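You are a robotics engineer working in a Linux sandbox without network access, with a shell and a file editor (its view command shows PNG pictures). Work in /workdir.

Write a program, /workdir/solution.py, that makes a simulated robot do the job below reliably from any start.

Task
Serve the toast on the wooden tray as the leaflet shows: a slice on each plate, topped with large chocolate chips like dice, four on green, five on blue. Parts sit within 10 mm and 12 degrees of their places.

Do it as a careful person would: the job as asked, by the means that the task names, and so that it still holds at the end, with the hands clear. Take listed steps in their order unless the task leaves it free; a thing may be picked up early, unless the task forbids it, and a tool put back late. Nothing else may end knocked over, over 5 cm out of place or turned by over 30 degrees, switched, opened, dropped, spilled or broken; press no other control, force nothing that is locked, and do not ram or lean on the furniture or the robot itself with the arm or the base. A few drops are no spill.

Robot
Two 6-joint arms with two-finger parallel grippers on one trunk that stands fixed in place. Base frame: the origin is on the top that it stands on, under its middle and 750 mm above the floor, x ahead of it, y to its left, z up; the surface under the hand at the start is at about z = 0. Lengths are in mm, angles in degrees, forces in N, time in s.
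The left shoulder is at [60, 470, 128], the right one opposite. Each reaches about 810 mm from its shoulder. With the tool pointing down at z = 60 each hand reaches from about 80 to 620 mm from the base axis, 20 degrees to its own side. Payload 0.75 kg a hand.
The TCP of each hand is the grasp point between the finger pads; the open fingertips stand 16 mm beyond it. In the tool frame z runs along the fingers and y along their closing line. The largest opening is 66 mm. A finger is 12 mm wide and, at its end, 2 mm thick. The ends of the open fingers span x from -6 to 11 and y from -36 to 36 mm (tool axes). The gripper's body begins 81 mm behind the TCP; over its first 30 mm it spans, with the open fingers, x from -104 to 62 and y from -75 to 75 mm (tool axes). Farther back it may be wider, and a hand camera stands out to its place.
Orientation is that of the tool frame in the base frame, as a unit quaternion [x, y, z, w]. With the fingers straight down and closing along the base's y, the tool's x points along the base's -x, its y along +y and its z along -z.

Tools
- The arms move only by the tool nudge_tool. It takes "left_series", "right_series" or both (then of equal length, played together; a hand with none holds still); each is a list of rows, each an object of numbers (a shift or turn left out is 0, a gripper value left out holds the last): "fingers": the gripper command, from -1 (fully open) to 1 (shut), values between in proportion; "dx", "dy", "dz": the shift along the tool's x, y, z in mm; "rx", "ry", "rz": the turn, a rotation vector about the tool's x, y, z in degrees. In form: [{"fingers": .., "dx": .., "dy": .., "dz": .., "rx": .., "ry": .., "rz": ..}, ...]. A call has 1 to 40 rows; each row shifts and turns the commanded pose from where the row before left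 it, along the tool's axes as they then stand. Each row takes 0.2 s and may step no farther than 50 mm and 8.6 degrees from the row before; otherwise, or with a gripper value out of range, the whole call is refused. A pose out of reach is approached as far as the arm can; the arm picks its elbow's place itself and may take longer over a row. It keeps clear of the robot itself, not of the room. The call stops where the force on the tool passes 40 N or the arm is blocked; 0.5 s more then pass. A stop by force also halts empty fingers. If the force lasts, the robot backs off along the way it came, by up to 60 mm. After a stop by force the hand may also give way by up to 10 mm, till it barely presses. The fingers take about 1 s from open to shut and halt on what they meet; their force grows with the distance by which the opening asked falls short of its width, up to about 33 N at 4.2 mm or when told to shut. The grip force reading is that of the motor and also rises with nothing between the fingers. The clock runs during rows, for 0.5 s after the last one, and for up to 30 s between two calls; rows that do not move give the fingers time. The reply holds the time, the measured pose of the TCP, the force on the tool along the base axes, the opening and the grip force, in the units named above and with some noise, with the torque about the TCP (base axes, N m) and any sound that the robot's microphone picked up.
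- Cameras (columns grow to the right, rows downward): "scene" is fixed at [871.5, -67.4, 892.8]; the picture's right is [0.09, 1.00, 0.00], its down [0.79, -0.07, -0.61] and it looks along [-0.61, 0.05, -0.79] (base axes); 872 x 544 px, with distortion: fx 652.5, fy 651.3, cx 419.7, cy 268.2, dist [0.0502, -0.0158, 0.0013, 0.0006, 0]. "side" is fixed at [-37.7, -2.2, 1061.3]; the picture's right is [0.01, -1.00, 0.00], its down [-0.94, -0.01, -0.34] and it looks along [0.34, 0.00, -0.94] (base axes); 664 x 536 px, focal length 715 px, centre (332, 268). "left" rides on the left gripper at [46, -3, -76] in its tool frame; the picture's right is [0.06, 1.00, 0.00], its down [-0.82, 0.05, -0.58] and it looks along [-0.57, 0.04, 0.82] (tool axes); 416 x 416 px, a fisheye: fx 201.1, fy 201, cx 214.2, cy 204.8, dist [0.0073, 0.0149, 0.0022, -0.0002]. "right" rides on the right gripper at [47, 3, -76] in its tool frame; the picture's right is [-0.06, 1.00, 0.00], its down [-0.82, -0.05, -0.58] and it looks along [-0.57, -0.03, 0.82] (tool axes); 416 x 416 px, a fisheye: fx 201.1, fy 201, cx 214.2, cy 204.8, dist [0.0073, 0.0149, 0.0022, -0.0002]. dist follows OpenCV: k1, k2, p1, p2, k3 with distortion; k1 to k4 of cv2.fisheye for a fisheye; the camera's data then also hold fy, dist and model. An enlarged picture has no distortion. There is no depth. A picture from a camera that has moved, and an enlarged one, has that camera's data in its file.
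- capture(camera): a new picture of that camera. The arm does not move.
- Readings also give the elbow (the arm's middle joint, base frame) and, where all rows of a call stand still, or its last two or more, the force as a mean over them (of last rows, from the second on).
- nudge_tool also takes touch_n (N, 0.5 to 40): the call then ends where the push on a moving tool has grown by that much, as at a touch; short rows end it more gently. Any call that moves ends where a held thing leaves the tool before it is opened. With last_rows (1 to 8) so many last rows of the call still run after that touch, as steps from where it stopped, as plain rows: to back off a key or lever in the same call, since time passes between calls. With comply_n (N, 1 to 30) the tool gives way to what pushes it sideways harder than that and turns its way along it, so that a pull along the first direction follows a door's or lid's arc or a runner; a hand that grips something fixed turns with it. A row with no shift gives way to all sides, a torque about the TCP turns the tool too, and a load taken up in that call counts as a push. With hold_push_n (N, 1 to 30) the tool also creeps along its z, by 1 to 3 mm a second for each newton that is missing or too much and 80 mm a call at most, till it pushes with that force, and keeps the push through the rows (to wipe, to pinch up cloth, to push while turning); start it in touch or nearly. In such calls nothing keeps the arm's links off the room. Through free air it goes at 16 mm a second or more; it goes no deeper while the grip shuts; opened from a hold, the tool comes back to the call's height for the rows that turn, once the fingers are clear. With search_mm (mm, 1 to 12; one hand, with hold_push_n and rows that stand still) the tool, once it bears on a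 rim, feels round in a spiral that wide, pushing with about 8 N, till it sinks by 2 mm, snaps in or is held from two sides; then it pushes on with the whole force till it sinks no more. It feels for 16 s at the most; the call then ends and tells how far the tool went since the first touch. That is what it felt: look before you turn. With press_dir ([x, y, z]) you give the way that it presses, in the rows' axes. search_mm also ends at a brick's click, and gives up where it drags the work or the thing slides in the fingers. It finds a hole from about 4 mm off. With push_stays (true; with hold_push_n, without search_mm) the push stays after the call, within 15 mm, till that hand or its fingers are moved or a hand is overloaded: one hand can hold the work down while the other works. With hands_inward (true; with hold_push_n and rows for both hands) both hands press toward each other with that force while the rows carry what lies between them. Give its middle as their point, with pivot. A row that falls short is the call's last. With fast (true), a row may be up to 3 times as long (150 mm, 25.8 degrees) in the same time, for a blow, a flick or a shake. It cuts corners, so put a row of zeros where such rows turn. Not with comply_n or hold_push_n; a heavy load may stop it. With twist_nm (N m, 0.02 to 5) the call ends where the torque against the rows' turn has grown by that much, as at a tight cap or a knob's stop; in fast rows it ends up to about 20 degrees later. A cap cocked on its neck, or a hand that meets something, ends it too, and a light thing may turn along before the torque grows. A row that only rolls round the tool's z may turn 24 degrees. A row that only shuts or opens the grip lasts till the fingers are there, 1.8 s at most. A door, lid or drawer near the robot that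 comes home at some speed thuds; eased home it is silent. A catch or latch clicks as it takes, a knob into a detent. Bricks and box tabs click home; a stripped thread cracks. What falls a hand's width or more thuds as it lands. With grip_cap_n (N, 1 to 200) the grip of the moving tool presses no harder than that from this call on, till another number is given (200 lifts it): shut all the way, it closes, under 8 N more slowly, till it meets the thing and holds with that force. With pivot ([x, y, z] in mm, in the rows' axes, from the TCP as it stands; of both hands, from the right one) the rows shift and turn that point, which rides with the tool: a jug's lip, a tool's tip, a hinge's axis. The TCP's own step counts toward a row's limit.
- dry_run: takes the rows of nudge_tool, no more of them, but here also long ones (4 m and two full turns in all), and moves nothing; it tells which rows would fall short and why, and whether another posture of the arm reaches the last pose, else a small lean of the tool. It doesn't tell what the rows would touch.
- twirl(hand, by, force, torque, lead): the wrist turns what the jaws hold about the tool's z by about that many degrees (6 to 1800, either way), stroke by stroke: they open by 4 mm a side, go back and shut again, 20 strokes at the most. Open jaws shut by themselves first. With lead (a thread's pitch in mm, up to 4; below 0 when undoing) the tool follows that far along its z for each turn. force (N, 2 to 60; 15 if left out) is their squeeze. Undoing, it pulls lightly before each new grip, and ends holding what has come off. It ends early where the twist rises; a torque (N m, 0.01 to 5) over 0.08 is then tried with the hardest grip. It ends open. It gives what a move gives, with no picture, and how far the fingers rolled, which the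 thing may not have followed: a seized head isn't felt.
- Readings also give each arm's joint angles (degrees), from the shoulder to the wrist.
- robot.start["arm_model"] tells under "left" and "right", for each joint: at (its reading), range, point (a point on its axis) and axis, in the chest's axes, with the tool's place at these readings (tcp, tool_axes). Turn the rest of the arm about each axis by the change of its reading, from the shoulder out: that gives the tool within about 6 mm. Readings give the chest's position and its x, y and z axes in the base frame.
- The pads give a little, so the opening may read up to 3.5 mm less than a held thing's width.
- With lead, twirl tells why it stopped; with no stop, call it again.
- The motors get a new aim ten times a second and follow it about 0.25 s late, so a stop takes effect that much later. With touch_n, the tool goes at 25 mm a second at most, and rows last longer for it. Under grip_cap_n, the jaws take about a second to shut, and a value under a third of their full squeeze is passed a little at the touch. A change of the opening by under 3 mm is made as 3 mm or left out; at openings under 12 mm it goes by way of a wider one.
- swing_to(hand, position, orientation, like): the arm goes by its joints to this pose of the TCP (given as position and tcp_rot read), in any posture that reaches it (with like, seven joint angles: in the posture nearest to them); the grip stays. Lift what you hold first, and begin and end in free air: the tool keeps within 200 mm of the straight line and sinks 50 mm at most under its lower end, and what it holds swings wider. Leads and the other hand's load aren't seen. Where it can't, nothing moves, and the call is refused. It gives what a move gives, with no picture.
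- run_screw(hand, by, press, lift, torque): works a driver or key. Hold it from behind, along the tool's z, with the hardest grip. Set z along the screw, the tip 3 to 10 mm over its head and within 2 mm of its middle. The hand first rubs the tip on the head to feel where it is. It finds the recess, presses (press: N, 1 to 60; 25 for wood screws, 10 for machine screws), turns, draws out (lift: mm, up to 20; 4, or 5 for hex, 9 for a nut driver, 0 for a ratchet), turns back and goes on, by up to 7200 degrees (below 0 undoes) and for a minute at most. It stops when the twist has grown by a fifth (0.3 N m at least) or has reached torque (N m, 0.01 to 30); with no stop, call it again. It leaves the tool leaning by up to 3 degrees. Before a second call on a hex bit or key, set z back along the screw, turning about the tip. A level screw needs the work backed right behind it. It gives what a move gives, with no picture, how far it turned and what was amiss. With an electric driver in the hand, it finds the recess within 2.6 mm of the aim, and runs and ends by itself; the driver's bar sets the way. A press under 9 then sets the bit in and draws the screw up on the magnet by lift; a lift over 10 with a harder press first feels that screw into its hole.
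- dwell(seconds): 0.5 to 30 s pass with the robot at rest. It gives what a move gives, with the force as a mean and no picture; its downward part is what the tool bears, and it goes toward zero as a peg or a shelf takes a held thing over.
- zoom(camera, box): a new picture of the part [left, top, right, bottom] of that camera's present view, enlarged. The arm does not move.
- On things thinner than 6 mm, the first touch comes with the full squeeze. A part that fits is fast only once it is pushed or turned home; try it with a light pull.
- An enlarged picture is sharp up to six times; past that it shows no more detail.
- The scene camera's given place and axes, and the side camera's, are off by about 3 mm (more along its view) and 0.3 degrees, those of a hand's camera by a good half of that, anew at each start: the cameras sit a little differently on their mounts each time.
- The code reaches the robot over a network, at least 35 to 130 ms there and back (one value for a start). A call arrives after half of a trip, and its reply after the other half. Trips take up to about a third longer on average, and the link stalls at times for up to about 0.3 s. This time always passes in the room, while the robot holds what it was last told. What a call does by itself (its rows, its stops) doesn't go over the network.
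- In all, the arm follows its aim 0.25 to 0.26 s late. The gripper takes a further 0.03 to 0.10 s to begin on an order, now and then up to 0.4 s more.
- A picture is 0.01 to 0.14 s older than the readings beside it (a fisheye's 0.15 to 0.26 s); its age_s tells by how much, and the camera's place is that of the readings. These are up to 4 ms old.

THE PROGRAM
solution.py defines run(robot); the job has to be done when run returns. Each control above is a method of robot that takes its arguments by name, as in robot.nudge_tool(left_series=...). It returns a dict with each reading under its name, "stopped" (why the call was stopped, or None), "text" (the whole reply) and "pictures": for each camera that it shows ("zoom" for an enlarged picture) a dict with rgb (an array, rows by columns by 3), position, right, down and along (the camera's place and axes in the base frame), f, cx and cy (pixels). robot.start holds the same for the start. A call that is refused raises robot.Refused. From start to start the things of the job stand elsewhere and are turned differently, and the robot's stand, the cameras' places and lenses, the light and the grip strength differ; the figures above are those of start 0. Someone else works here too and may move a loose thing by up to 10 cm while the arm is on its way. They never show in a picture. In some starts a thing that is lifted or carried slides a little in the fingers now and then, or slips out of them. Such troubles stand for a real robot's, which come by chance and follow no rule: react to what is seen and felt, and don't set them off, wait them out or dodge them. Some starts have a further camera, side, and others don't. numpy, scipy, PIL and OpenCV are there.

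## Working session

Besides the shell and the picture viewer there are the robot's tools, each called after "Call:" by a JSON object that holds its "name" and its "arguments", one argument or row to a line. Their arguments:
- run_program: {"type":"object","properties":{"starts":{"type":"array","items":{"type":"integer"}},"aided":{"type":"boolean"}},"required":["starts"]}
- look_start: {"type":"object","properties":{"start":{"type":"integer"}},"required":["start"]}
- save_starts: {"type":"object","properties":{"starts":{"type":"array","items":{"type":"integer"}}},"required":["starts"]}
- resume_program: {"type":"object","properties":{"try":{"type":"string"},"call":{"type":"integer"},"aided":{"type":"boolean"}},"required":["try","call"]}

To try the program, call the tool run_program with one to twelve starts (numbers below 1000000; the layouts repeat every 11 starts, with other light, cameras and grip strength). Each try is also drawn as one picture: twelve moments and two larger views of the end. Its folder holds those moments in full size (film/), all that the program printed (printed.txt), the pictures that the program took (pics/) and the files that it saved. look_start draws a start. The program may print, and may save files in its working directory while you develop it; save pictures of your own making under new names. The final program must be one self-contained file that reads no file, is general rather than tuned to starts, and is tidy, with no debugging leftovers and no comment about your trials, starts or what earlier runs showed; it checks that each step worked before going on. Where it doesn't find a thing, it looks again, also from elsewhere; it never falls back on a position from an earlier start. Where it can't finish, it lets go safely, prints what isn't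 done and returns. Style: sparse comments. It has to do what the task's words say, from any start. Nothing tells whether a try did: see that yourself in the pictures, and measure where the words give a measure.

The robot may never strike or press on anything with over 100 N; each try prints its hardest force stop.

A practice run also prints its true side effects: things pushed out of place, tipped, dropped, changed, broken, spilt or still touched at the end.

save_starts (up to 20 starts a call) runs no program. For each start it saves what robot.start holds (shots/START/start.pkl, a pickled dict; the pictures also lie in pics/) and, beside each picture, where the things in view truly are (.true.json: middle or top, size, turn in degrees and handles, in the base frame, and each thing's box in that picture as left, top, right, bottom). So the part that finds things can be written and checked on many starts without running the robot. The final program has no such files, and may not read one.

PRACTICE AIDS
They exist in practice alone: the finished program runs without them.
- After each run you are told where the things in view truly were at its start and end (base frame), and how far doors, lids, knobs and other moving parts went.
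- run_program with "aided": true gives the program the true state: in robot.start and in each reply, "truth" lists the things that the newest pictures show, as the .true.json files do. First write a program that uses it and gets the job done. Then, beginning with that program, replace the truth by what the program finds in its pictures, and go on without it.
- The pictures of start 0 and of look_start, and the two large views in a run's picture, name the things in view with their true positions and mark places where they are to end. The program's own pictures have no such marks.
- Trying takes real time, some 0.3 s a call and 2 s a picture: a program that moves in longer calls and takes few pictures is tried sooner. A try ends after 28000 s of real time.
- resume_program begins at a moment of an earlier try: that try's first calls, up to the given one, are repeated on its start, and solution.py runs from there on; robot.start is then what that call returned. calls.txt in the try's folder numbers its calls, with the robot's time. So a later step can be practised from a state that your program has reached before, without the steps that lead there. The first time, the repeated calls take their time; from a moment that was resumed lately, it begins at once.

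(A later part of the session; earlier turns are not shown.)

View /workdir/pics/m.png

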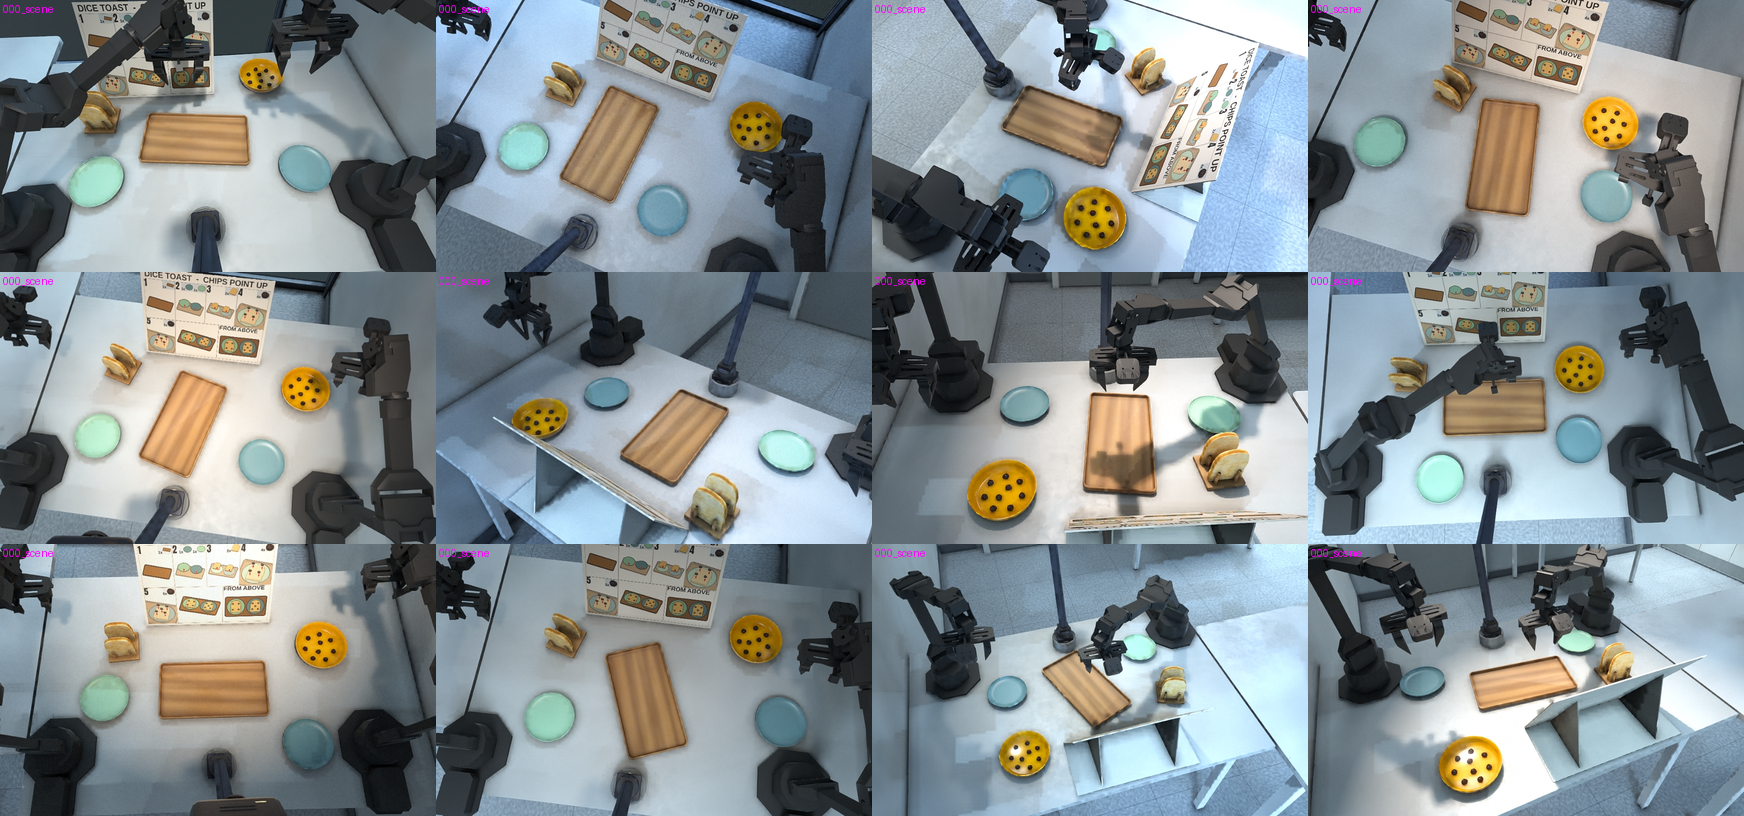

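```bash
cd /workdir && python3 - <<'E'
import pickle,numpy as np,cv2
L=pickle.load(open('runs/004_start5/log.pkl','rb'))
print({k:type(v) for k,v in L.items()})
L=[v for v in L.values() if isinstance(v,list)][0]
print({k:v for k,v in L[0]['pic'].items() if k!='rgb'})
ims=[e['pic']['rgb'] for e in L]
idx=[0,2,4,6,8,10,12,14,18,22,26,30]
im=np.vstack([np.hstack([ims[i] for i in idx[k:k+4]]) for k in (0,4,8)])
cv2.imwrite('pics/m.png',im[...,::-1])
d=pickle.load(open('shots/3/start.pkl','rb'))
print({k:(v if k not in('pictures','text','arm_model') else '') for k,v in d.items()})
print({k:v for k,v in d['pictures']['scene'].items() if k!='rgb'})
E
```

```text
{'log': <class 'list'>, 'start': <class 'dict'>}
{'position': array([ 254.6, -145.8,  221.4]), 'right': array([ 0.0561,  0.9983, -0.0173]), 'down': array([ 0.8187, -0.0361,  0.5731]), 'along': array([ 0.5715, -0.0463, -0.8193]), 'f': 201.1, 'cx': 214.2, 'cy': 204.8, 'fy': 201.0, 'dist': array([ 0.0073,  0.0149,  0.0022, -0.0002]), 'model': 'fisheye', 'age_s': 0.19}
{'stopped': None, 'text': '', 'time_s': 0.0, 'left_position': [287.9, -5.3, 207.1], 'left_tcp_rot': [0.003, 1.0, 0.008, -0.003], 'left_wrist_force': [1.5, -2.2, 0.9], 'left_ft_torque': [0.05, 0.05, -0.03], 'left_opening': 65.9, 'left_gripper_force': 0.0, 'left_joint angles': [64.4, 42.8, 0.0, 27.8, 0.1, 110.3, 64.0], 'left_elbow': [167.1, 247.0, 308.1], 'right_position': [350.4, -458.7, 231.3], 'right_tcp_rot': [0.0, 1.0, -0.002, -0.007], 'right_wrist_force': [1.0, 0.1, 0.5], 'right_ft_torque': [-0.01, -0.03, 0.04], 'right_opening': 65.9, 'right_gripper_force': 0.1, 'right_joint angles': [2.3, -12.5, 0.0, 103.0, -0.2, 90.3, 2.3], 'right_elbow': [53.1, -470.0, 434.1], 'chest position': [-0.1, 0.1, 128.0], 'chest axes': [[1.0, 0.0, 0.0], [0.0, 1.0, 0.0], [0.0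, 0.0, 1.0]], 'pictures': '', 'arm_model': ''}
{'position': array([ 560. , -511.9,  933. ]), 'right': array([0.8954, 0.4453, 0.    ]), 'down': array([ 0.3882, -0.7807, -0.4896]), 'along': array([-0.218 ,  0.4384, -0.8719]), 'f': 682.3, 'cx': 419.7, 'cy': 268.2, 'fy': 681.0, 'dist': array([ 0.0502, -0.0158,  0.0013,  0.0006,  0.    ]), 'model': 'radial', 'age_s': 0.048}
```

View /workdir/pics/m.png

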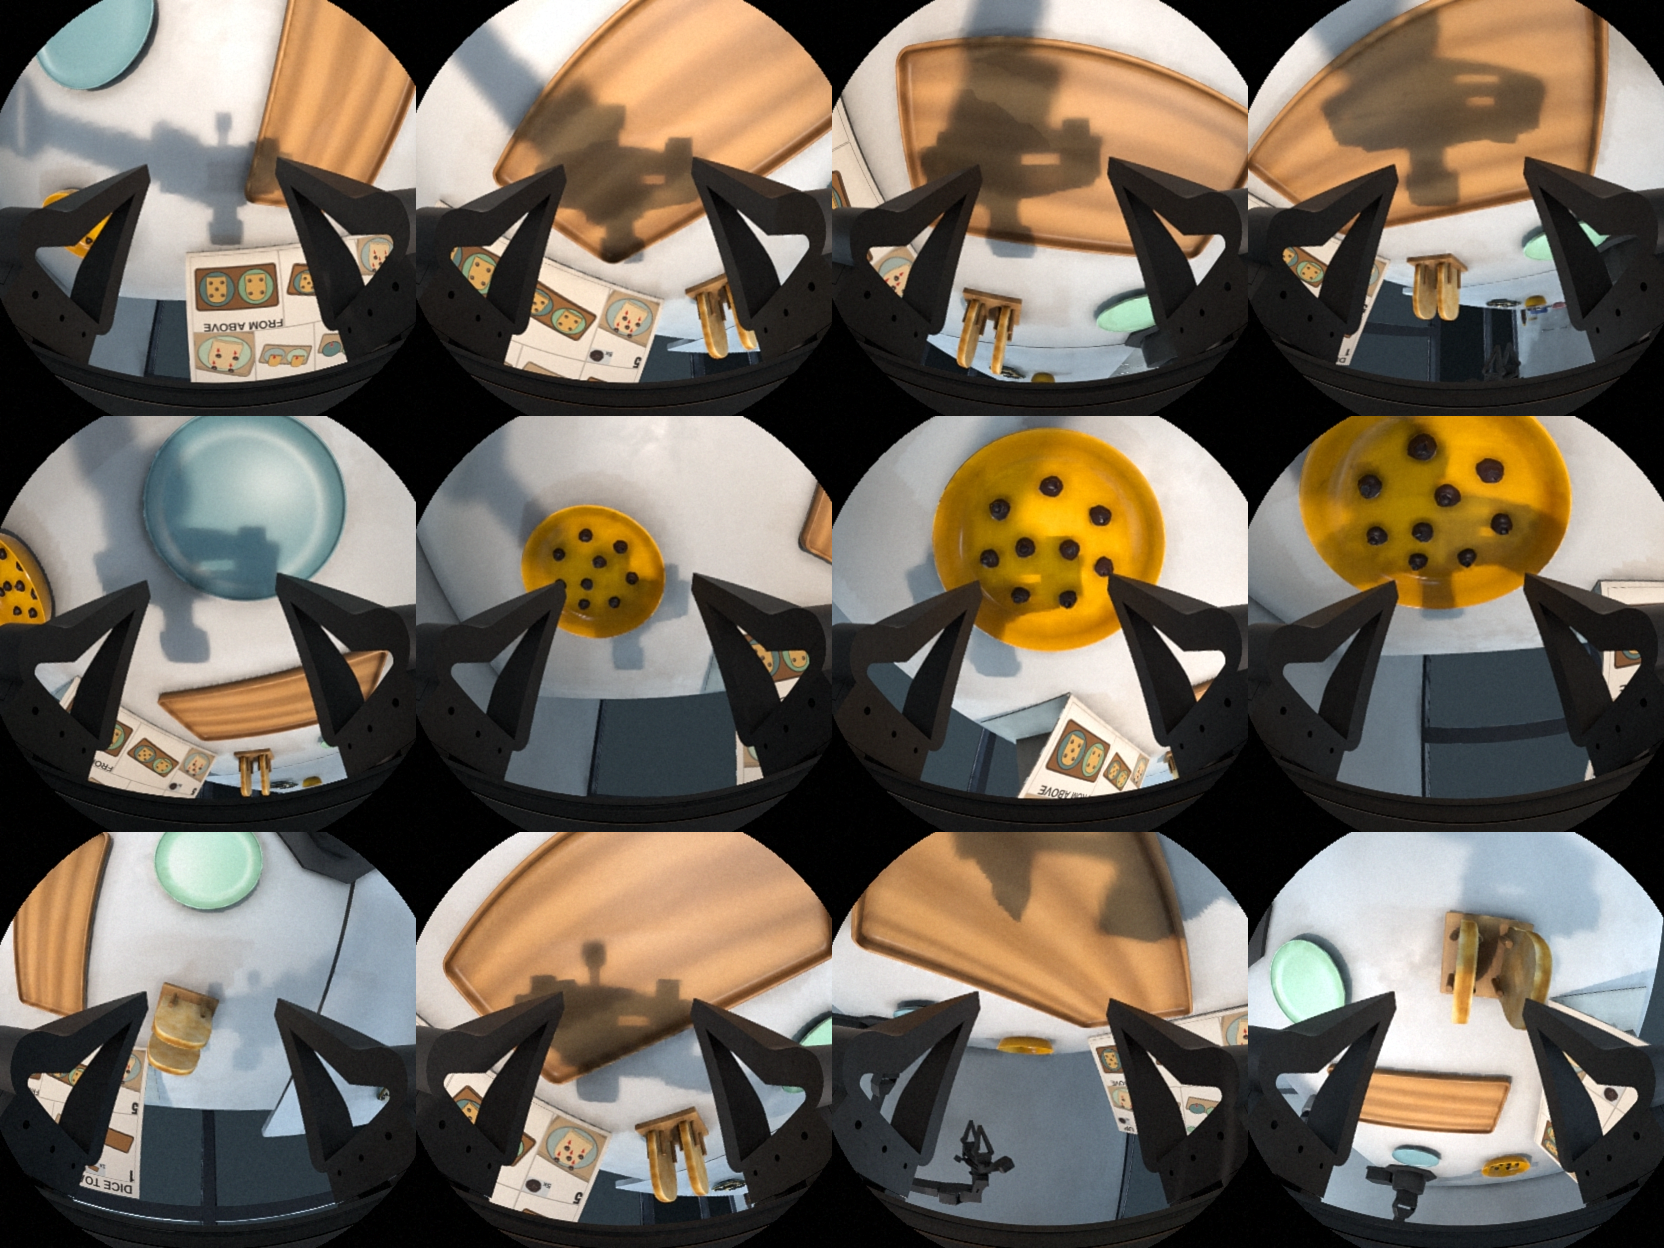

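```bash
cd /workdir && df -h . | tail -1 && mkdir -p src && cat > src/10_geometry.py <<'E'
"""Serve toast on the tray: two plates, a slice on each, and chocolate chips like dice.

Poses are 4x4 matrices; lengths are in mm and angles in degrees.
"""
import itertools
import math
import time

import cv2
import numpy as np
from scipy.spatial.transform import Rotation


class Trouble(Exception):
    """A step did not work."""


# Geometry

def move(x=0.0, y=0.0, z=0.0):
    T = np.eye(4)
    T[:3, 3] = x, y, z
    return T


def turn(i, j, angle):
    T = np.eye(4)
    T[i, i] = T[j, j] = math.cos(math.radians(angle))
    T[j, i] = math.sin(math.radians(angle))
    T[i, j] = -T[j, i]
    return T


def Rx(angle):
    return turn(1, 2, angle)


def Ry(angle):
    return turn(2, 0, angle)


def Rz(angle):
    return turn(0, 1, angle)


def inv(T):
    U = np.eye(4)
    U[:3, :3] = T[:3, :3].T
    U[:3, 3] = -U[:3, :3] @ T[:3, 3]
    return U


def twist(v):
    T = move(*v[:3])
    T[:3, :3] = cv2.Rodrigues(np.radians(v[3:6]))[0]
    return T


def untwist(T):
    return np.r_[T[:3, 3], Rotation.from_matrix(T[:3, :3]).as_rotvec(degrees=True)]


def apply(T, points):
    return np.asarray(points) @ T[:3, :3].T + T[:3, 3]


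def norm(v):
    return np.linalg.norm(v, axis=-1)


def unit(v):
    return v / (norm(v)[..., None] + 1e-12)


def bearing(v):
    return math.degrees(math.atan2(v[1], v[0]))


def tilt(T):
    return math.degrees(math.acos(min(1.0, max(-1.0, T[2, 2]))))


def wrap(angle):
    return (angle + 180) % 360 - 180


def ring(radius, z, count=72):
    a = (np.arange(count) + 0.5) * 2 * np.pi / count
    return np.c_[radius * np.cos(a), radius * np.sin(a), np.full(count, z)]


def rounded(half_x, half_y, radius, z):
    points = ring(radius, z, 32)
    return points + np.sign(points) * [half_x - radius, half_y - radius, 0]


def grid(xs, ys, zs):
    return np.array(list(itertools.product(xs, ys, zs)), float)


def linearise(function, x, states):
    value = function(x)
    slope = np.zeros((len(value), len(x)))
    for i in states:
        y = x.copy()
        y[i] += 0.01
        slope[:, i] = (function(y) - value) / 0.01
    return value, slope


class Belief:
    """One Gaussian over the errors of the arms, the cameras and the things' places."""

    def __init__(self):
        self.x = np.zeros(0)
        self.P = np.zeros((0, 0))

    def add(self, sigma):
        index = len(self.x) + np.arange(len(sigma))
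        self.x = np.pad(self.x, (0, len(sigma)))
        self.P = np.pad(self.P, (0, len(sigma)))
        self.loosen(index, sigma)
        return index

    def loosen(self, index, sigma):
        self.P[index, index] += np.square(sigma)

    def fade(self, index, keep, sigma):
        self.x[index] *= keep
        self.P[index] *= keep
        self.P[:, index] *= keep
        self.loosen(index, np.multiply(sigma, math.sqrt(1 - keep ** 2)))

    def spread(self, miss, states):
        value, slope = linearise(miss, self.x, states)
        return value, slope @ self.P @ slope.T

    def surprise(self, miss, states, weight):
        value, spread = self.spread(miss, states)
        return value @ np.linalg.solve(np.eye(len(value)) + weight @ spread, weight @ value)

    def fuse(self, miss, states, weight):
        x = self.x
        for _ in range(3):
            value, slope = linearise(miss, x, states)
            cross = self.P @ slope.T
            gain = cross @ np.linalg.solve(np.eye(len(value)) + weight @ slope @ cross, weight)
            x = self.x - gain @ (value + slope @ (self.x - x))
        self.x = x
        self.P -= gain @ cross.T
        self.P = (self.P + self.P.T) / 2


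class Frame:
    """An uncertain pose that rides on a parent: the room (None), an arm or another frame."""

    def __init__(self, belief, pose, sigma, parent=None):
        self.belief = belief
        self.index = belief.add(np.zeros(6))
        self.put(pose, sigma, parent)

    def put(self, pose, sigma, parent=None):
        self.parent = parent
        self.rest = inv(parent.at()) @ pose if parent else pose
        self.belief.fade(self.index, 0, sigma)

    def at(self, x=None):
        x = self.belief.x if x is None else x
        pose = self.rest @ twist(x[self.index])
        return self.parent.at(x) @ pose if self.parent else pose

    def states(self):
        return set(self.index) | (self.parent.states() if self.parent else set())
E
cat > src/20_things.py <<'E'


# The things

TRAY_FLOOR = 4.0
DISH_FLOOR = 4.0
PLATE_RADIUS = 75.0
PLATE_RIM = 17.0
SLICE_ON_PLATE = 15.0
SLICE_THICKNESS = 12.0
SLICE_SIDE = np.array([(0, 57.4), (16, 55.3), (27, 49.6), (34.5, 42), (39, 30), (42.5, 10),
                       (43, -43), (42, -49), (37.5, -52.6)])
SLICE_OUTLINE = np.vstack([SLICE_SIDE, SLICE_SIDE[:0:-1] * [-1, 1]])
SLICE_IN_RACK = [move(x, 0, 64.6) @ Rz(90) @ Rx(90) for x in (-26, 26)]
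BOARD = Rz(-90) @ Rx(60)
BOARD_PRINT = [(57, 194, 27, 100), (-90, 40, 35, 100), (-195, -108, 168, 205),
               (-95, -8, 168, 205), (7, 95, 168, 205)]

# The leaflet's plan: plates along the tray, chips about a slice's middle.
PLATE_PLACES = {'green': -81.0, 'blue': 81.0}
CORNERS = [(-24, 27), (24, 27), (-24, -27), (24, -27)]
CHIP_PLACES = {'green': CORNERS, 'blue': [(0, 0)] + CORNERS}

RESTING = np.array([1, 1, 0, 0, 0, 0.5])
LEVEL = np.array([0, 0, 0.3, 0.15, 0.15, 0])


def solid(pose, half, radius=0.0):
    """A box about the pose whose upright edges are rounded."""
    return pose, np.array(half, float), radius


def disc(radius, z):
    points = grid(np.arange(-radius, radius + 1, 5), np.arange(-radius, radius + 1, 5), [z])
    return points[norm(points[:, :2]) <= radius]


class Thing(Frame):
    hulls = ()
    solids = ()
    marks = None
    yaws = (0,)
    symmetric = False
    colour = 'wood'
    rank = 0

    def __init__(self, belief, name):
        super().__init__(belief, np.eye(4), np.zeros(6))
        self.name = name
        self.known = False

    def shapes(self):
        return self.hulls

    def template(self):
        return self.marks, np.ones(len(self.marks))

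    def held(self):
        return isinstance(self.parent, Arm)


class Tray(Thing):
    hulls = [np.vstack([rounded(172.5, 92.5, 15, 15.5), rounded(169.5, 89.5, 12, 0)])]
    solids = [solid(move(z=8.5), (172.5, 92.5, 8.5), 15)]
    marks = grid(np.arange(-170, 171, 5), np.arange(-90, 91, 5), [10])
    yaws = range(0, 180, 4)


class Plate(Thing):
    hulls = [np.vstack([ring(PLATE_RADIUS, 17.5), ring(50, 0)])]
    solids = [solid(move(z=9.5), (75, 75, 9.5), 75)]
    marks = disc(75, 15)
    symmetric = True
    colour = 'glaze'
    rank = 1


class Dish(Thing):
    hulls = [np.vstack([ring(82, 30), ring(68, 3)])]
    solids = [solid(move(z=15.5), (83, 83, 15.5), 83)]
    marks = disc(80, 25)
    symmetric = True
    colour = 'yellow'
    rank = 1


class Slice(Thing):
    hulls = [np.array([(x, y, z) for x, y in SLICE_OUTLINE for z in (-5.5, 5.5)])]
    solids = [solid(move(y=2.4), (43, 55, 6), 6)]
    marks = np.array([p for p in grid(range(-40, 41, 5), range(-50, 56, 5), [5]) if
                      cv2.pointPolygonTest(np.float32(SLICE_OUTLINE), tuple(p[:2]), False) > 0])
    yaws = range(0, 360, 10)
    colour = 'toast'
    rank = 2


class Rack(Thing):
    hulls = [grid((-50, 50), (-50, 50), (0, 12))]
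    solids = [solid(move(z=27.5), (50, 50, 27.5))]
    yaws = range(0, 180, 6)
    rank = 3
    slices = ()

    def filled(self):
        return [s.rest for s in self.slices if s.parent is self]

    def shapes(self):
        return self.hulls + [apply(T, Slice.hulls[0]) for T in self.filled()]

    def template(self):
        faces = Slice.marks[Slice.marks[:, 1] % 25 == 0] * [1, 1, 0]
        base = grid(range(-45, 46, 10), range(-45, 46, 10), [10])
        marks = np.vstack([base] + [apply(T, faces) for T in self.filled()])
        return marks, np.ones(len(marks))


class Leaflet(Thing):
    hulls = [apply(BOARD, grid((-210, 210), (0, 305), (0, -3)))]
    solids = [solid(BOARD @ move(0, 152, -50), (210, 155, 50))]
    yaws = range(-20, 21, 4)
    colour = 'print'
    rank = 4

    def template(self):
        points = grid(range(-205, 206, 5), (12, 45, 85, 118, 150, 185, 235), [0])
        u, v = points[:, 0], points[:, 1]
        brown = np.any([(a < u) & (u < b) & (c < v) & (v < d) for a, b, c, d in BOARD_PRINT], 0)
        return apply(BOARD, points), brown - brown.mean()
E
cat > src/30_vision.py <<'E'


# Pictures

def silhouette(points, step):
    """Points along the outline of a convex body as seen from the origin, and their tangents."""
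    rays = unit(points)
    axis = unit(rays.mean(0))
    for _ in range(60):
        worst = np.argmin(rays @ axis)
        if rays[worst] @ axis > 0.15:
            break
        axis = unit(axis + 0.1 * rays[worst])
    across = unit(np.cross(axis, np.eye(3)[np.argmin(abs(axis))]))
    flat = np.c_[rays @ across, rays @ np.cross(axis, across)]
    flat /= np.maximum(rays @ axis, 0.02)[:, None]
    order = cv2.convexHull(np.float32(1000 * flat), returnPoints=False)[:, 0]
    corners = points[np.r_[order, order[0]]]
    sides = np.diff(corners, axis=0)
    ends = np.r_[0, np.cumsum(norm(sides))]
    along = np.arange(step / 2, ends[-1], step)
    side = np.searchsorted(ends, along) - 1
    tangents = unit(sides)[side]
    return corners[side] + tangents * (along - ends[side])[:, None], tangents


def sample(image, pixels):
    pixels = np.float32(pixels)
    return cv2.remap(image, pixels[..., 0], pixels[..., 1], cv2.INTER_LINEAR)


def camera_pose(picture):
    u, _, v = np.linalg.svd(np.c_[picture['right'], picture['down'], picture['along']])
    pose = move(*picture['position'])
    pose[:3, :3] = u @ v
    return pose


class Camera(Frame):
    def __init__(self, belief, name, pose, sigma, arm=None):
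        super().__init__(belief, pose, sigma, arm)
        self.name = name
        self.white = None


class View:
    """A picture as colour maps that shadows change little."""

    def __init__(self, camera, picture):
        self.camera = camera
        self.lens = picture
        rgb = cv2.GaussianBlur(np.float32(picture['rgb']), (0, 0), 0.7)
        log = np.log(rgb + 8)
        green = log[..., 1] - (log[..., 0] + log[..., 2]) / 2
        warm = (log[..., 0] - log[..., 2]) / 2
        self.bright = rgb.max(2)
        if camera.white is None:
            table = (self.bright > 90) & (abs(green) < 0.1) & (abs(warm) < 0.25)
            camera.white = [np.median(c[table]) if table.any() else 0 for c in (green, warm)]
        self.green = green - np.float32(camera.white[0])
        self.warm = warm - np.float32(camera.white[1])
        self.inside = np.zeros(self.bright.shape, np.uint8)
        self.inside[2:-2, 2:-2] = 1
        if picture.get('model') == 'fisheye':
            rows, columns = np.indices(self.bright.shape)
            far = np.hypot(columns - picture['cx'], rows - picture['cy']) > 1.07 * picture['f']
            self.inside[far] = 0

    def colour(self, name):
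        """About 1 on a thing of that colour and 0 around it."""
        if name == 'glaze':
            return np.clip(self.green - 0.6 * np.maximum(self.warm, 0), -0.1, 0.2) / 0.12
        if name == 'yellow':
            return np.clip(self.warm, 0, 1) / 0.8
        if name == 'toast':
            return np.clip(self.warm, -0.1, 0.8) / 0.3
        if name == 'dark':
            return 1 - np.minimum(self.bright, 200) / 100
        return np.clip(self.warm, -0.1, 0.45) / 0.3

    def evidence(self, name):
        """From -1 where the colour is not that one to 1 where it is."""
        if name == 'glaze':
            level = (self.green - 0.6 * np.maximum(self.warm, 0) - 0.065) / 0.04
        elif name == 'yellow':
            level = (self.warm - 0.7) / 0.15
        elif name == 'print':
            level = (self.warm - 0.24) / 0.1
        else:
            level = (self.warm - 0.17) / 0.08
        return np.clip(level, -1, 1)

    def pixels(self, points):
        lens = self.lens
        k = lens.get('dist')
        if lens.get('model') == 'fisheye':
            r = np.hypot(points[:, 0], points[:, 1]) + 1e-9
            t = np.arctan2(r, points[:, 2])
            t *= np.polyval([k[3], k[2], k[1], k[0], 1], t * t)
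            flat = points[:, :2] * (t / r)[:, None]
        else:
            flat = np.clip(points[:, :2] / np.maximum(points[:, 2:], 1), -5, 5)
            if k is not None:
                a, b = flat.T
                r = np.minimum(a * a + b * b, 2)
                gain = np.polyval([k[4], k[1], k[0], 1], r) + 2 * (k[2] * b + k[3] * a)
                flat = flat * gain[:, None] + r[:, None] * [k[3], k[2]]
        return flat * [lens['f'], lens.get('fy', lens['f'])] + [lens['cx'], lens['cy']]

    def ray(self, pixel):
        flat = np.zeros(2)
        for _ in range(12):
            r = norm(flat)
            ray = np.r_[flat * np.sinc(r / np.pi), np.cos(r)]
            flat += 0.7 * (pixel - self.pixels(1000 * ray[None])[0]) / self.lens['f']
        return ray

    def cover(self, bodies, margin):
        """The pixels on convex bodies, which are given in the camera's frame."""
        mask = np.zeros_like(self.inside)
        for body in bodies:
            if unit(body)[:, 2].max() > 0.1:
                outline = np.int32(np.round(self.pixels(silhouette(body, 4)[0])))
                cv2.fillPoly(mask, [outline], 1)
                if margin:
                    cv2.polylines(mask, [outline], True, 1, 2 * margin)
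        return mask

    def outline(self, hulls, pose):
        """Outline points in the thing's frame, with their pixels and outward normals."""
        bodies = [apply(pose, hull) for hull in hulls]
        parts = []
        for body in bodies:
            points, tangents = silhouette(body, 1.0)
            pixels = self.pixels(points)
            steps = self.pixels(points + tangents) - pixels
            keep = np.diff(np.floor(np.cumsum(norm(steps)) / 3), prepend=0) > 0
            others = [other for other in bodies if other is not body]
            free = self.inside > self.cover(others, 2)
            keep &= sample(np.float32(free), pixels[None])[0] > 0.99
            parts.append((points[keep], pixels[keep], unit(steps[keep])[:, ::-1] * [1, -1]))
        points, pixels, normals = map(np.vstack, zip(*parts))
        return apply(inv(pose), points), pixels, normals


def find_edges(colour, usable, pixels, normals, reach):
    """How far along each normal the colour falls off; NaN where it does not."""
    offsets = np.arange(-reach - 4, reach + 4.1, 0.5)
    lines = pixels[:, None] + offsets[:, None] * normals[:, None]
    taps = np.arange(-6, 7)
    kernel = -np.sign(taps) if reach > 4 else -taps * np.exp(-taps ** 2 / 10)
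    kernel = np.float32(kernel / kernel[kernel > 0].sum())[None]
    fall = cv2.filter2D(sample(colour, lines), -1, kernel, borderType=cv2.BORDER_REPLICATE)
    clear = cv2.erode(sample(usable, lines), np.ones((1, 9))) > 0.99
    score = np.minimum(fall, 1.5) * (1 - 0.3 * abs(offsets) / reach)
    score[~clear | (abs(offsets) > reach)] = 0
    rows = np.arange(len(pixels))
    best = np.clip(score.argmax(1), 4, len(offsets) - 5)
    found = score[rows, best] > 0.35
    best += np.argmax([fall[rows, best + d] for d in range(-3, 4)], 0) - 3
    a, b, c = (fall[rows, best + d] for d in (-1, 0, 1))
    peak = offsets[best] + np.clip((a - c) / np.minimum(a - 2 * b + c, -1e-6), -2, 2) / 4
    return np.where(found, peak, np.nan), clear[:, len(offsets) // 2]


def fit_outline(view, thing, pose, spread, usable):
    """Fit a thing's pose in the camera's frame to the edges in the picture.

    Returns the pose, its information matrix, the share of the visible outline that edges
    bear out, and the number of visible outline points.
    """
    hulls, colour = thing.shapes(), view.colour(thing.colour)
    prior = np.linalg.inv(spread)
    shift, reach = np.zeros(6), None
    for last in range(14, -1, -1):
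        points, pixels, normals = view.outline(hulls, pose @ twist(shift))
        if len(points) < 12:
            return pose, None, 0.0, 0

        def across(v):
            return ((view.pixels(apply(pose @ twist(v), points)) - pixels) * normals).sum(1)

        slope = linearise(across, shift, range(6 - thing.symmetric))[1]
        if reach is None:
            sigma = np.sqrt(((slope @ spread) * slope).sum(1))
            reach = np.clip(np.round(2.5 * np.percentile(sigma, 80)), 5, 45)
        edges, visible = find_edges(colour, usable, pixels, normals, reach)
        found = ~np.isnan(edges)
        edges, slope = edges[found], slope[found]
        scale, step = max(reach / 4, 0.7), np.zeros(6)
        for width in (3, 2, 1.4, 1, 1):
            weight = 1 / (1 + ((edges - slope @ step) / (width * scale)) ** 2) ** 2
            weight /= scale ** 2 * max(2, weight.sum() / 60)
            information = slope.T @ (slope * weight[:, None])
            step = np.linalg.solve(information + prior, slope.T @ (weight * edges) - prior @ shift)
        shift = shift + step
        if reach <= 3 and (abs(slope @ step) < 0.5).all():
            break
        if last < 6 or (abs(slope @ step) < reach / 3).all():
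            reach = max(3, np.floor(reach * 0.6))
    common = slope.T @ weight
    information -= np.outer(common, common) / (weight.sum() + 1 / 0.3 ** 2)
    size = norm(np.vstack(hulls)).max()
    floor = np.diag(np.square([0.3] * 3 + [np.degrees(0.4 / size)] * 3))
    information = np.linalg.solve(np.eye(6) + information @ floor, information)
    support = (abs(edges - slope @ step) < 1.6).sum() / max(visible.sum(), 1)
    return pose @ twist(shift), information, support, visible.sum()


def search(thing, views, usable, low, high, height=0.0):
    """The level pose between two corners whose marks fit the views' colours best."""
    cell, rim = 5.0, 45
    xs, ys = (np.arange(a - rim * cell, b + rim * cell, cell) for a, b in zip(low, high))
    plane = np.stack(np.meshgrid(xs, ys, [0.0], indexing='ij'), -1).reshape(-1, 3)
    marks, weights = thing.template()
    levels = np.round(marks[:, 2])
    maps = [np.dstack([v.evidence(thing.colour) * u, u]) for v, u in zip(views, usable)]
    layers = {}
    for level in np.unique(levels):
        total = 0
        for view, image in zip(views, maps):
            points = apply(inv(view.camera.at()), plane + [0, 0, level + height])
            total = total + sample(image, view.pixels(points).reshape(len(xs), len(ys), 2))
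        layers[level] = total[..., 0] / np.maximum(total[..., 1], 1)
    best, pose = -1.0, None
    for yaw in thing.yaws:
        cells = np.int32(np.round(apply(Rz(yaw), marks)[:, :2] / cell))
        size = abs(cells).max()
        score = 0
        for level, layer in layers.items():
            kernel = np.zeros((2 * size + 1,) * 2, np.float32)
            np.add.at(kernel, tuple(cells[levels == level].T + size), weights[levels == level])
            score = score + cv2.filter2D(layer, -1, kernel, borderType=cv2.BORDER_CONSTANT)
        score = score[rim:-rim, rim:-rim] / abs(weights).sum()
        if score.max() > best:
            i, j = np.unravel_index(score.argmax(), score.shape)
            best, pose = score.max(), move(xs[i + rim], ys[j + rim], height) @ Rz(yaw)
    return pose, best
E
```

```text
/dev/vda        252G  1.7G   80G   2% /
```

```bash
cd /workdir && cat > src/40_arm.py <<'E'


# The arms

UPPER_ARM, FOREARM, HAND, BEND = 305.9, 300.0, 199.7, 11.31
JOINT_LOW = np.array([-165, -95, 35, -165, 14, -165])
JOINT_HIGH = np.array([165, 62, 165, 165, 120, 165])
DRIFT = np.array([0.25, 0.3, 0.4, 0.4, 0.5, 0.4])
FULLY_OPEN = 66.0
TIP = np.array([3.0, 0.0, 16.0])
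FINGER = np.vstack([grid((-3, 9), (0, 2.3), [16]), grid((-24, 30), (0, 22), [-50])])
HAND_BOXES = [((-30, -75, -111), (30, 75, -81)), ((-104, -22, -152), (-55, 22, -108)),
              ((40, -14, -95), (62, 14, -68)), ((-55, -35, -200), (40, 35, -111))]
LINK_BOXES = [((-35, -35, 130), (35, 35, UPPER_ARM + 35)), ((-35, -35, 0), (35, 35, FOREARM + 25))]


def box_points(low, high, step):
    axes = [np.linspace(a, b, int(np.ceil((b - a) / step)) + 1) for a, b in zip(low, high)]
    points = grid(*axes)
    return points[((points == low) | (points == high)).sum(1) >= 2]


HAND_POINTS = np.vstack([box_points(*box, 25) for box in HAND_BOXES])
LINK_POINTS = [box_points(*box, 70) for box in LINK_BOXES]


def finger_pair(opening, finger=FINGER):
    finger = finger + [0, opening / 2, 0]
    return [finger, finger * [1, -1, 1]]


class Arm:
    """Joint angles are those of a plain six-joint arm with the wrist bent one way only."""

    def __init__(self, robot, belief, side):
        self.robot, self.belief, self.side = robot, belief, side
        self.sign = 1 if side == 'left' else -1
        self.base = move(60, 470 * self.sign, 128)
        self.offset = belief.add([2, 1, 1.2, 4, 2.5, 3])
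        self.sag = belief.add([0, 0.25, 0.4, 1.5, 1.5, 0])
        self.drift = belief.add(DRIFT)
        self.load = None
        self.q = None
        self.read(robot.start)
        self.lost()
        picture = robot.start['pictures'][side]
        tool = self.links(self.q)[2]
        self.mount = inv(tool) @ camera_pose(picture)
        self.camera = Camera(belief, side, self.at() @ self.mount, [1, 1, 2, .2, .2, .2], self)

    def links(self, q):
        upper = self.base @ Rz(q[0]) @ Ry(q[1] + BEND)
        fore = upper @ move(z=UPPER_ARM) @ Ry(q[2] - BEND)
        return upper, fore, fore @ move(z=FOREARM) @ Rz(q[3]) @ Ry(q[4]) @ Rz(q[5]) @ move(z=HAND)

    def joints(self, pose):
        """Joint angles for a tool pose; out of reach they come out beyond the limits."""
        wrist = pose[:3, 3] - HAND * pose[:3, 2] - self.base[:3, 3]
        c = (wrist @ wrist - UPPER_ARM ** 2 - FOREARM ** 2) / (2 * UPPER_ARM * FOREARM)
        elbow = math.acos(min(1.0, max(-1.0, c)))
        lean = 90 - bearing((norm(wrist[:2]), wrist[2]))
        lean -= bearing((UPPER_ARM + FOREARM * math.cos(elbow), FOREARM * math.sin(elbow)))
        elbow = math.degrees(elbow)
        M = inv(Rz(bearing(wrist)) @ Ry(lean + elbow)) @ pose
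        return np.array([bearing(wrist), lean - BEND, elbow + BEND,
                         bearing(M[:, 2]), tilt(M), bearing((-M[2, 0], M[2, 1]))])

    def torques(self, q):
        """What the arm's own weight puts on each joint, in N m."""
        upper, fore, tool = self.links(q)
        shoulder, elbow, wrist = upper[:3, 3], fore[:3, 3], tool[:3, 3] - HAND * tool[:3, 2]
        hand = 0.9 * 90 * tool[:3, 2]
        lower = hand + 1.3 * (wrist - elbow)
        whole = lower + 2.1 * (elbow - shoulder)
        pitch = (fore @ Rz(q[3]))[:3, 1]
        pairs = (whole, upper[:3, 1]), (lower, upper[:3, 1]), (hand, fore[:3, 2]), (hand, pitch)
        return 0.0098 * np.array([0] + [m[0] * a[1] - m[1] * a[0] for m, a in pairs] + [0])

    def error(self, x, torques):
        return x[self.offset] + x[self.drift] + x[self.sag] * torques

    def angles(self, x=None):
        return self.q + self.error(self.belief.x if x is None else x, self.weight)

    def at(self, x=None):
        return self.links(self.angles(x))[2]

    def states(self):
        return set(np.r_[self.offset, self.sag[1:5], self.drift])

    def boxes(self):
        upper, fore, tool = self.links(self.angles())
        half = self.opening / 2 + 15
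        boxes = LINK_BOXES + HAND_BOXES + [((-20, -half, -81), (25, half, 16))]
        return list(zip([upper, fore] + [tool] * 5, boxes))

    def read(self, reply):
        pose = move(*reply[self.side + '_position'])
        pose[:3, :3] = Rotation.from_quat(reply[self.side + '_tcp_rot']).as_matrix()
        self.opening = reply[self.side + '_opening']
        self.adopt(pose)

    def adopt(self, reading):
        q = self.joints(reading)
        if self.q is not None:
            self.belief.fade(self.drift, math.exp(-norm(wrap(q - self.q)) / 70), DRIFT)
        self.q, self.weight = q, self.torques(q)

    def lag(self, q, way):
        """How far the command has to lead the joints against sag and friction."""
        load = self.torques(q)[1]
        sag = np.array([0, -0.2 - 0.13 * load, -0.35, 0, -0.15, 0])
        return sag + way * [0.15, 0.13 + 0.083 * abs(load), 0.4, 0.1, 0.25, 0.1]

    def lost(self):
        """After a stop, the robot's commanded pose is known only roughly."""
        self.way, self.bias = np.zeros(6), np.zeros(6)
        self.aim = self.links(self.q + self.lag(self.q, self.way))[2]
        self.synced = False

    def sync(self):
        if not self.synced:
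            orientation = Rotation.from_matrix(self.aim[:3, :3]).as_quat().tolist()
            try:
                self.read(self.robot.swing_to(hand=self.side, position=self.aim[:3, 3].tolist(),
                                              orientation=orientation))
                self.synced = True
            except self.robot.Refused:
                pass

    def send(self, rows, **options):
        for i in range(0, len(rows), 40):
            reply = self.robot.nudge_tool(**{self.side + '_series': rows[i:i + 40]}, **options)
            self.read(reply)
            if reply['stopped']:
                self.lost()
                raise Trouble(f"the {self.side} arm was stopped: {reply['stopped']}")

    def follow(self, path, opening=None):
        """Go through true joint angles, one row each."""
        rows, last = [], self.q
        for angles in path:
            wanted = angles - self.error(self.belief.x, self.torques(angles))
            self.way = np.clip(self.way + (wanted - last) / 0.08, -1, 1)
            aim = self.links(wanted + self.lag(wanted, self.way) + self.bias)[2]
            count = 1 + int(max(norm(untwist(inv(self.aim) @ aim).reshape(2, 3)) / [45, 8]))
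            for left in range(count, 0, -1):
                step = untwist(inv(self.aim) @ aim) / left
                rows.append(dict(zip(('dx', 'dy', 'dz', 'rx', 'ry', 'rz'), step.tolist())))
                self.aim = self.aim @ twist(step)
            last = wanted
        if opening is not None:
            rows[0]['fingers'] = 1 - 2 * opening / FULLY_OPEN
        self.send(rows + [{'dx': 0.0}])
        self.bias = np.clip(self.bias + 0.8 * (last - self.q), -2, 2)

    def line(self, start, end, step):
        """Joint angles along a straight move that eases in and out."""
        shift, spin = end[:3, 3] - start[:3, 3], untwist(inv(start) @ end)[3:]
        count = 1 + int(1.3 * max(norm(shift), 5 * norm(spin)) / step)
        return [self.joints(move(*t * shift) @ start @ twist(np.r_[0, 0, 0, t * spin]))
                for t in eased(count)]

    def slide(self, pose, step=12, opening=None):
        self.follow(self.line(self.at(), pose, step), opening)

    def settle(self, pose, within=0.8):
        for _ in range(4):
            if norm(self.at()[:3, 3] - pose[:3, 3]) < within:
                break
            self.slide(pose)

    def arrive(self, pose, within=0.8):
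        """Stop a little short first, so that friction is met the same way at the end."""
        gap = self.at()[:3, 3] - pose[:3, 3]
        if norm(gap) > 9:
            self.slide(move(*6 * unit(gap)) @ pose)
        self.slide(pose)
        self.settle(pose, within)

    def fingers(self, opening, force=None):
        options = {'grip_cap_n': force} if force else {}
        self.send([{'fingers': 1 - 2 * opening / FULLY_OPEN}, {'dx': 0.0}], **options)


def eased(count):
    t = np.arange(1, count + 1) / count
    return t - 0.4 * np.sin(2 * np.pi * t) / (2 * np.pi)
E
cat > src/50_scene.py <<'E'


# What is where

class Scene:
    def __init__(self, robot):
        self.robot = robot
        self.belief = belief = Belief()
        self.left, self.right = self.arms = [Arm(robot, belief, s) for s in ('left', 'right')]
        self.fixed = [Camera(belief, name, camera_pose(picture), [2, 2, 4, .25, .25, .25])
                      for name, picture in robot.start['pictures'].items()
                      if name in ('scene', 'side')]
        self.tray = Tray(belief, 'tray')
        self.plates = {name: Plate(belief, name + ' plate') for name in PLATE_PLACES}
        self.dish = Dish(belief, 'dish')
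        self.leaflet = Leaflet(belief, 'leaflet')
        self.rack = Rack(belief, 'rack')
        self.rack.slices = [Slice(belief, 'slice') for _ in SLICE_IN_RACK]
        for toast, pose in zip(self.rack.slices, SLICE_IN_RACK):
            toast.put(pose, np.zeros(6), self.rack)
        self.things = [self.tray, self.dish, *self.plates.values(), self.leaflet, self.rack,
                       *self.rack.slices]

    def present(self):
        return [t for t in self.things if t.known or t.parent is self.rack and self.rack.known]

    def view(self, camera):
        time.sleep(0.25)
        picture = self.robot.capture(camera=camera.name)['pictures'][camera.name]
        if camera.parent:
            camera.parent.adopt(camera_pose(picture) @ inv(camera.parent.mount))
        return View(camera, picture)

    def robot_mask(self, view, margin=3):
        into = inv(view.camera.at())
        bodies = []
        for arm in self.arms:
            if arm is view.camera.parent:
                fingers = finger_pair(arm.opening) + [grid((-30, 20), (-75, 75), (-81, -60))]
                bodies += [apply(into @ arm.at(), body) for body in fingers]
            else:
                bodies += [apply(into @ T, grid(*zip(*box))) for T, box in arm.boxes()]
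        return view.cover(bodies, margin)

    def usable(self, view, hidden_by):
        into = inv(view.camera.at())
        bodies = [apply(into @ t.at(), hull) for t in hidden_by for hull in t.shapes()]
        covered = view.cover(bodies, 4) | self.robot_mask(view)
        return np.float32((view.inside > covered) & (view.bright > 35))

    def measure(self, view, thing):
        """Fit a thing's outline: True if it is borne out, False if not, None if out of sight."""
        belief, camera = self.belief, view.camera
        states = camera.states() | thing.states()

        def miss(x):
            return untwist(inv(pose) @ inv(camera.at(x)) @ thing.at(x))

        pose = inv(camera.at()) @ thing.at()
        spread = belief.spread(miss, states)[1] + np.diag(np.square([2, 2, 2, .7, .7, .7]))
        above = [t for t in self.things if t.known and t is not thing
                 and (t.held(), t.rank) >= (thing.held(), thing.rank)]
        pose, information, support, count = fit_outline(view, thing, pose, spread,
                                                        self.usable(view, above))
        if count < 25:
            return None
        if support < 0.55:
            return False if support < 0.35 else None
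        if belief.surprise(miss, states, information) > 30:
            belief.loosen(thing.index, 10 * (np.ones(6) if thing.held() else RESTING))
        belief.fuse(miss, states, information)
        return True

    def find(self, thing, views, within=None):
        """Search the views for a thing, anywhere or near where it was."""
        low, high = np.array([-100, -560]), np.array([680, 560])
        if within:
            low, high = thing.at()[:2, 3] - within, thing.at()[:2, 3] + within
        others = [t for t in self.things if t.known and t is not thing]
        pose, score = search(thing, views, [self.usable(v, others) for v in views], low, high)
        if thing is self.leaflet:
            thing.put(pose, LEVEL)
            thing.known = score > 0.25
            return thing.known
        if score < 0.4:
            return False
        thing.put(pose, LEVEL + 10 * RESTING * ([1] * 5 + [not thing.symmetric]))
        thing.known = any([self.measure(view, thing) for view in views])
        return thing.known

    def look(self, camera):
        view = self.view(camera)
        seen = {t: self.measure(view, t) for t in self.things if t.known and t is not self.leaflet}
        return view, seen
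E
cat > build.sh <<'E'
#!/bin/bash
# ./build.sh final | ./build.sh dev [extra files]
cd /workdir
if [ "$1" = final ]; then cat src/*.py > solution.py
else shift; cat src/*.py "$@" dev/hooks.py > solution.py; fi
python3 -m py_compile solution.py && wc -l solution.py
E
chmod +x build.sh
cat > dev/load.py <<'E'
import glob,pickle,json,sys,time
for _f in sorted(glob.glob('/workdir/src/*.py')): exec(compile(open(_f).read(),_f,'exec'))
np.set_printoptions(precision=1, suppress=True, linewidth=220)
time.sleep=lambda s:None
def truth(s):
    th={}
    for f in glob.glob(f'/workdir/shots/{s}/pics/*.true.json'):
        for t in json.load(open(f))['things']: th[(t['name'],tuple(t['centre']))]=t
    return list(th.values())
class Shot:
    Refused=Exception
    def __init__(s,n): s.start=pickle.load(open(f'/workdir/shots/{n}/start.pkl','rb'))
    def capture(s,camera): return s.start
def overlay(scene,view,k=1,mask=True):
    im=np.ascontiguousarray(view.lens['rgb']).copy()
    im=cv2.resize(im,None,fx=k,fy=k,interpolation=cv2.INTER_CUBIC)
    into=inv(view.camera.at())
    for t in scene.things:
        if t.known:
            for h in t.shapes():
                b=apply(into@t.at(),h)
                if unit(b)[:,2].max()>.1:
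                    for u in view.pixels(silhouette(b,4)[0]):
                        u=np.int32(np.round((u+.5)*k-.5))
                        if 0<=u[0]<im.shape[1] and 0<=u[1]<im.shape[0]: cv2.circle(im,tuple(map(int,u)),1 if k>1 else 0,(255,0,255),-1)
    if mask:
        m=cv2.resize(scene.robot_mask(view,0),None,fx=k,fy=k,interpolation=cv2.INTER_NEAREST)
        im[(m>0)&(cv2.erode(m,np.ones((3,3)))==0)]=(0,255,0)
    return im
def sheet(ims,cols,name='/workdir/pics/m.png',scale=1):
    h=max(i.shape[0] for i in ims); w=max(i.shape[1] for i in ims)
    S=np.zeros((h*((len(ims)+cols-1)//cols),w*cols,3),np.uint8)
    for n,i in enumerate(ims): S[n//cols*h:n//cols*h+i.shape[0],n%cols*w:n%cols*w+i.shape[1]]=i
    if scale!=1: S=cv2.resize(S,None,fx=scale,fy=scale,interpolation=cv2.INTER_AREA)
    cv2.imwrite(name,S[...,::-1])
E
cat > dev/t1.py <<'E'
exec(open('/workdir/dev/load.py').read())
ims=[]
for s in map(int,sys.argv[1:]):
    t0=time.time(); sc=Scene(Shot(s)); views=[sc.view(c) for c in sc.fixed+[a.camera for a in sc.arms]]
    tr=truth(s); out=[]
    for th,key in ((sc.tray,'tray'),(sc.dish,'dish'),(sc.plates['green'],'plate'),(sc.plates['blue'],'plate'),(sc.leaflet,'leaflet'),(sc.rack,'stand')):
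        ok=sc.find(th,views if key!='leaflet' else [v for v in views if v.camera.at()[0,3]<450]); T=th.at()
        c=[t for t in tr if key in t['name'] or key=='stand' and t['name'].startswith('wooden') and 'tray' not in t['name']]
        if not c: out.append(f'{key}:{int(ok)} ?{T[:2,3]}'); continue
        t=min(c,key=lambda t:norm(T[:2,3]-t['centre'][:2]))
        dy=(bearing(T[:,0])-t['yaw']+45)%90-45
        out.append(f"{key}:{int(ok)}{T[:2,3]-t['centre'][:2]}"+('' if th.symmetric else f'{dy:.1f}'))
    print(s,' '.join(out),f'{time.time()-t0:.1f}s')
    ims+=[overlay(sc,v) for v in views if v.camera.parent]
sheet(ims[:12],4)
E
python3 dev/t1.py 0 1 2 3 4 5 6 7 8 9 10 11 12 13 14 15 16 17 18 19
```

```text
0 tray:1[ 1.7 -1. ]-0.6 dish:0[-482.  259.] plate:1[ 2.5 -0.8] plate:0[-122. -290.] leaflet:1[-89.   2.]-3.0 stand:0 ?[ 480. -245.] 1.7s
1 tray:1[ 0.  -1.7]0.4 dish:0 ?[0. 0.] plate:1[-0.7 -2.5] plate:1[ 0.5 -2.5] leaflet:1[ -99. -242.]10.0 stand:1[ 0.4 -1.1]0.0 1.6s
2 tray:1[5. 1.]-0.1 dish:0[-497.  375.] plate:1[1.2 3.2] plate:0[-150.  197.] leaflet:1 ?[545.  -5.] stand:1[1.5 4.1]-0.5 1.6s
3 tray:1[-1.4  2.7]-0.0 dish:1[-1.8  2.9] plate:1[0.1 1.6] plate:1[-1.5  2.1] leaflet:1 ?[550.  65.] stand:1[-3.  5.]-0.1 1.7s
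4 tray:1[1.1 1.1]0.2 dish:0[-457.  321.] plate:1[1.  1.7] plate:0[-206. -325.] leaflet:1 ?[520.   5.] stand:1[1.9 2. ]0.6 1.7s
5 tray:1[ 0.5 -1.3]0.6 dish:1[ 5.5 -4.6] plate:0[-166.  261.] plate:0[-166.  261.] leaflet:1 ?[530. -15.] stand:1[ 2.6 -1.5]-0.1 1.6s
6 tray:1[-0.1  1.7]0.6 dish:1[ 1.3 -0.5] plate:1[2.9 0.7] plate:1[4.1 0.4] leaflet:1 ?[535. -25.] stand:1[ 2.  -0.2]0.6 1.7s
7 tray:1[-4.4  0.5]-0.2 dish:1[-2.  -0.5] plate:1[-3.3  0.3] plate:1[-0.7 -1.7] leaflet:1 ?[525.  80.] stand:1[-3. -0.]0.6 1.7s
8 tray:1[2.  1.4]0.1 dish:1[ 2.8 -0.9] plate:1[ 2.6 -0.1] plate:1[3.2 1.9] leaflet:1[-92.   2.]-4.0 stand:1 ?[361.6 283.2] 1.7s
9 tray:1[-0.  -3.7]-0.1 dish:1[ 0.7 -5.4] plate:1[-0.6 -3.7] plate:1[ 1.2 -0.3] leaflet:1 ?[480.  25.] stand:1[-0.  -2.1]-0.2 1.7s
10 tray:1[3.8 1.1]0.2 dish:1[ 4.1 -0.3] plate:1[ 3.4 -0.1] plate:1[4.1 1.1] leaflet:1 ?[535.  15.] stand:1[2.8 1.1]0.5 1.7s
11 tray:1[-1.7  2.3]-0.6 dish:0 ?[0. 0.] plate:1[-1.9  5.8] plate:0[-122. -290.] leaflet:1[-104.  -63.]-7.0 stand:0[ 117. -560.]-41.0 1.6s
12 tray:1[-0.7  1.2]0.4 dish:0 ?[0. 0.] plate:1[-0.8  2. ] plate:1[-1.2  0.1] leaflet:1[-94.   8.]-6.0 stand:1[-1.1  2.2]0.6 1.6s
13 tray:1[-0.7 -4.3]-0.1 dish:0 ?[0. 0.] plate:1[ 2.8 -6.1] plate:0[-150.  197.] leaflet:1[-59. -34.]0.0 stand:0[ 105. -599.]24.0 1.6s
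14 tray:1[-2.7  0.4]0.3 dish:1[-1.6  0.7] plate:1[-3.1  0.9] plate:1[-0.3  0.4] leaflet:1 ?[545.  55.] stand:1[-2.8  0.6]-0.7 1.7s
15 tray:1[-0.2  1.6]0.1 dish:0[-457.  321.] plate:1[0.4 1.1] plate:0[-206. -325.] leaflet:1 ?[530. -10.] stand:1[0.8 1.1]0.6 1.6s
16 tray:1[-2.7  0.9]0.4 dish:0[-439.  389.] plate:1[-0.5  2.8] plate:1[0.4 1.4] leaflet:1[-246. -241.]7.0 stand:0 ?[ 455. -380.] 1.7s
17 tray:1[ 3.7 -4.9]0.9 dish:0[-481.  380.] plate:1[ 1.8 -1.7] plate:1[ 4.9 -8.4] leaflet:1 ?[ 420. -250.] stand:1[ 3.9 -1.9]0.1 1.6s
18 tray:1[2.4 2.6]-0.2 dish:1[ 5.  -1.2] plate:1[2.8 1.1] plate:1[ 4.4 -2.2] leaflet:1 ?[530.  80.] stand:1[ 3.8 -0.4]1.7 1.7s
19 tray:1[ 4.7 -6. ]0.1 dish:1[ 6.4 -6.9] plate:1[ 1.4 -0.6] plate:0[ -18. -178.] leaflet:1 ?[480.  30.] stand:1[ 5.  -3.7]-0.4 1.7s
```

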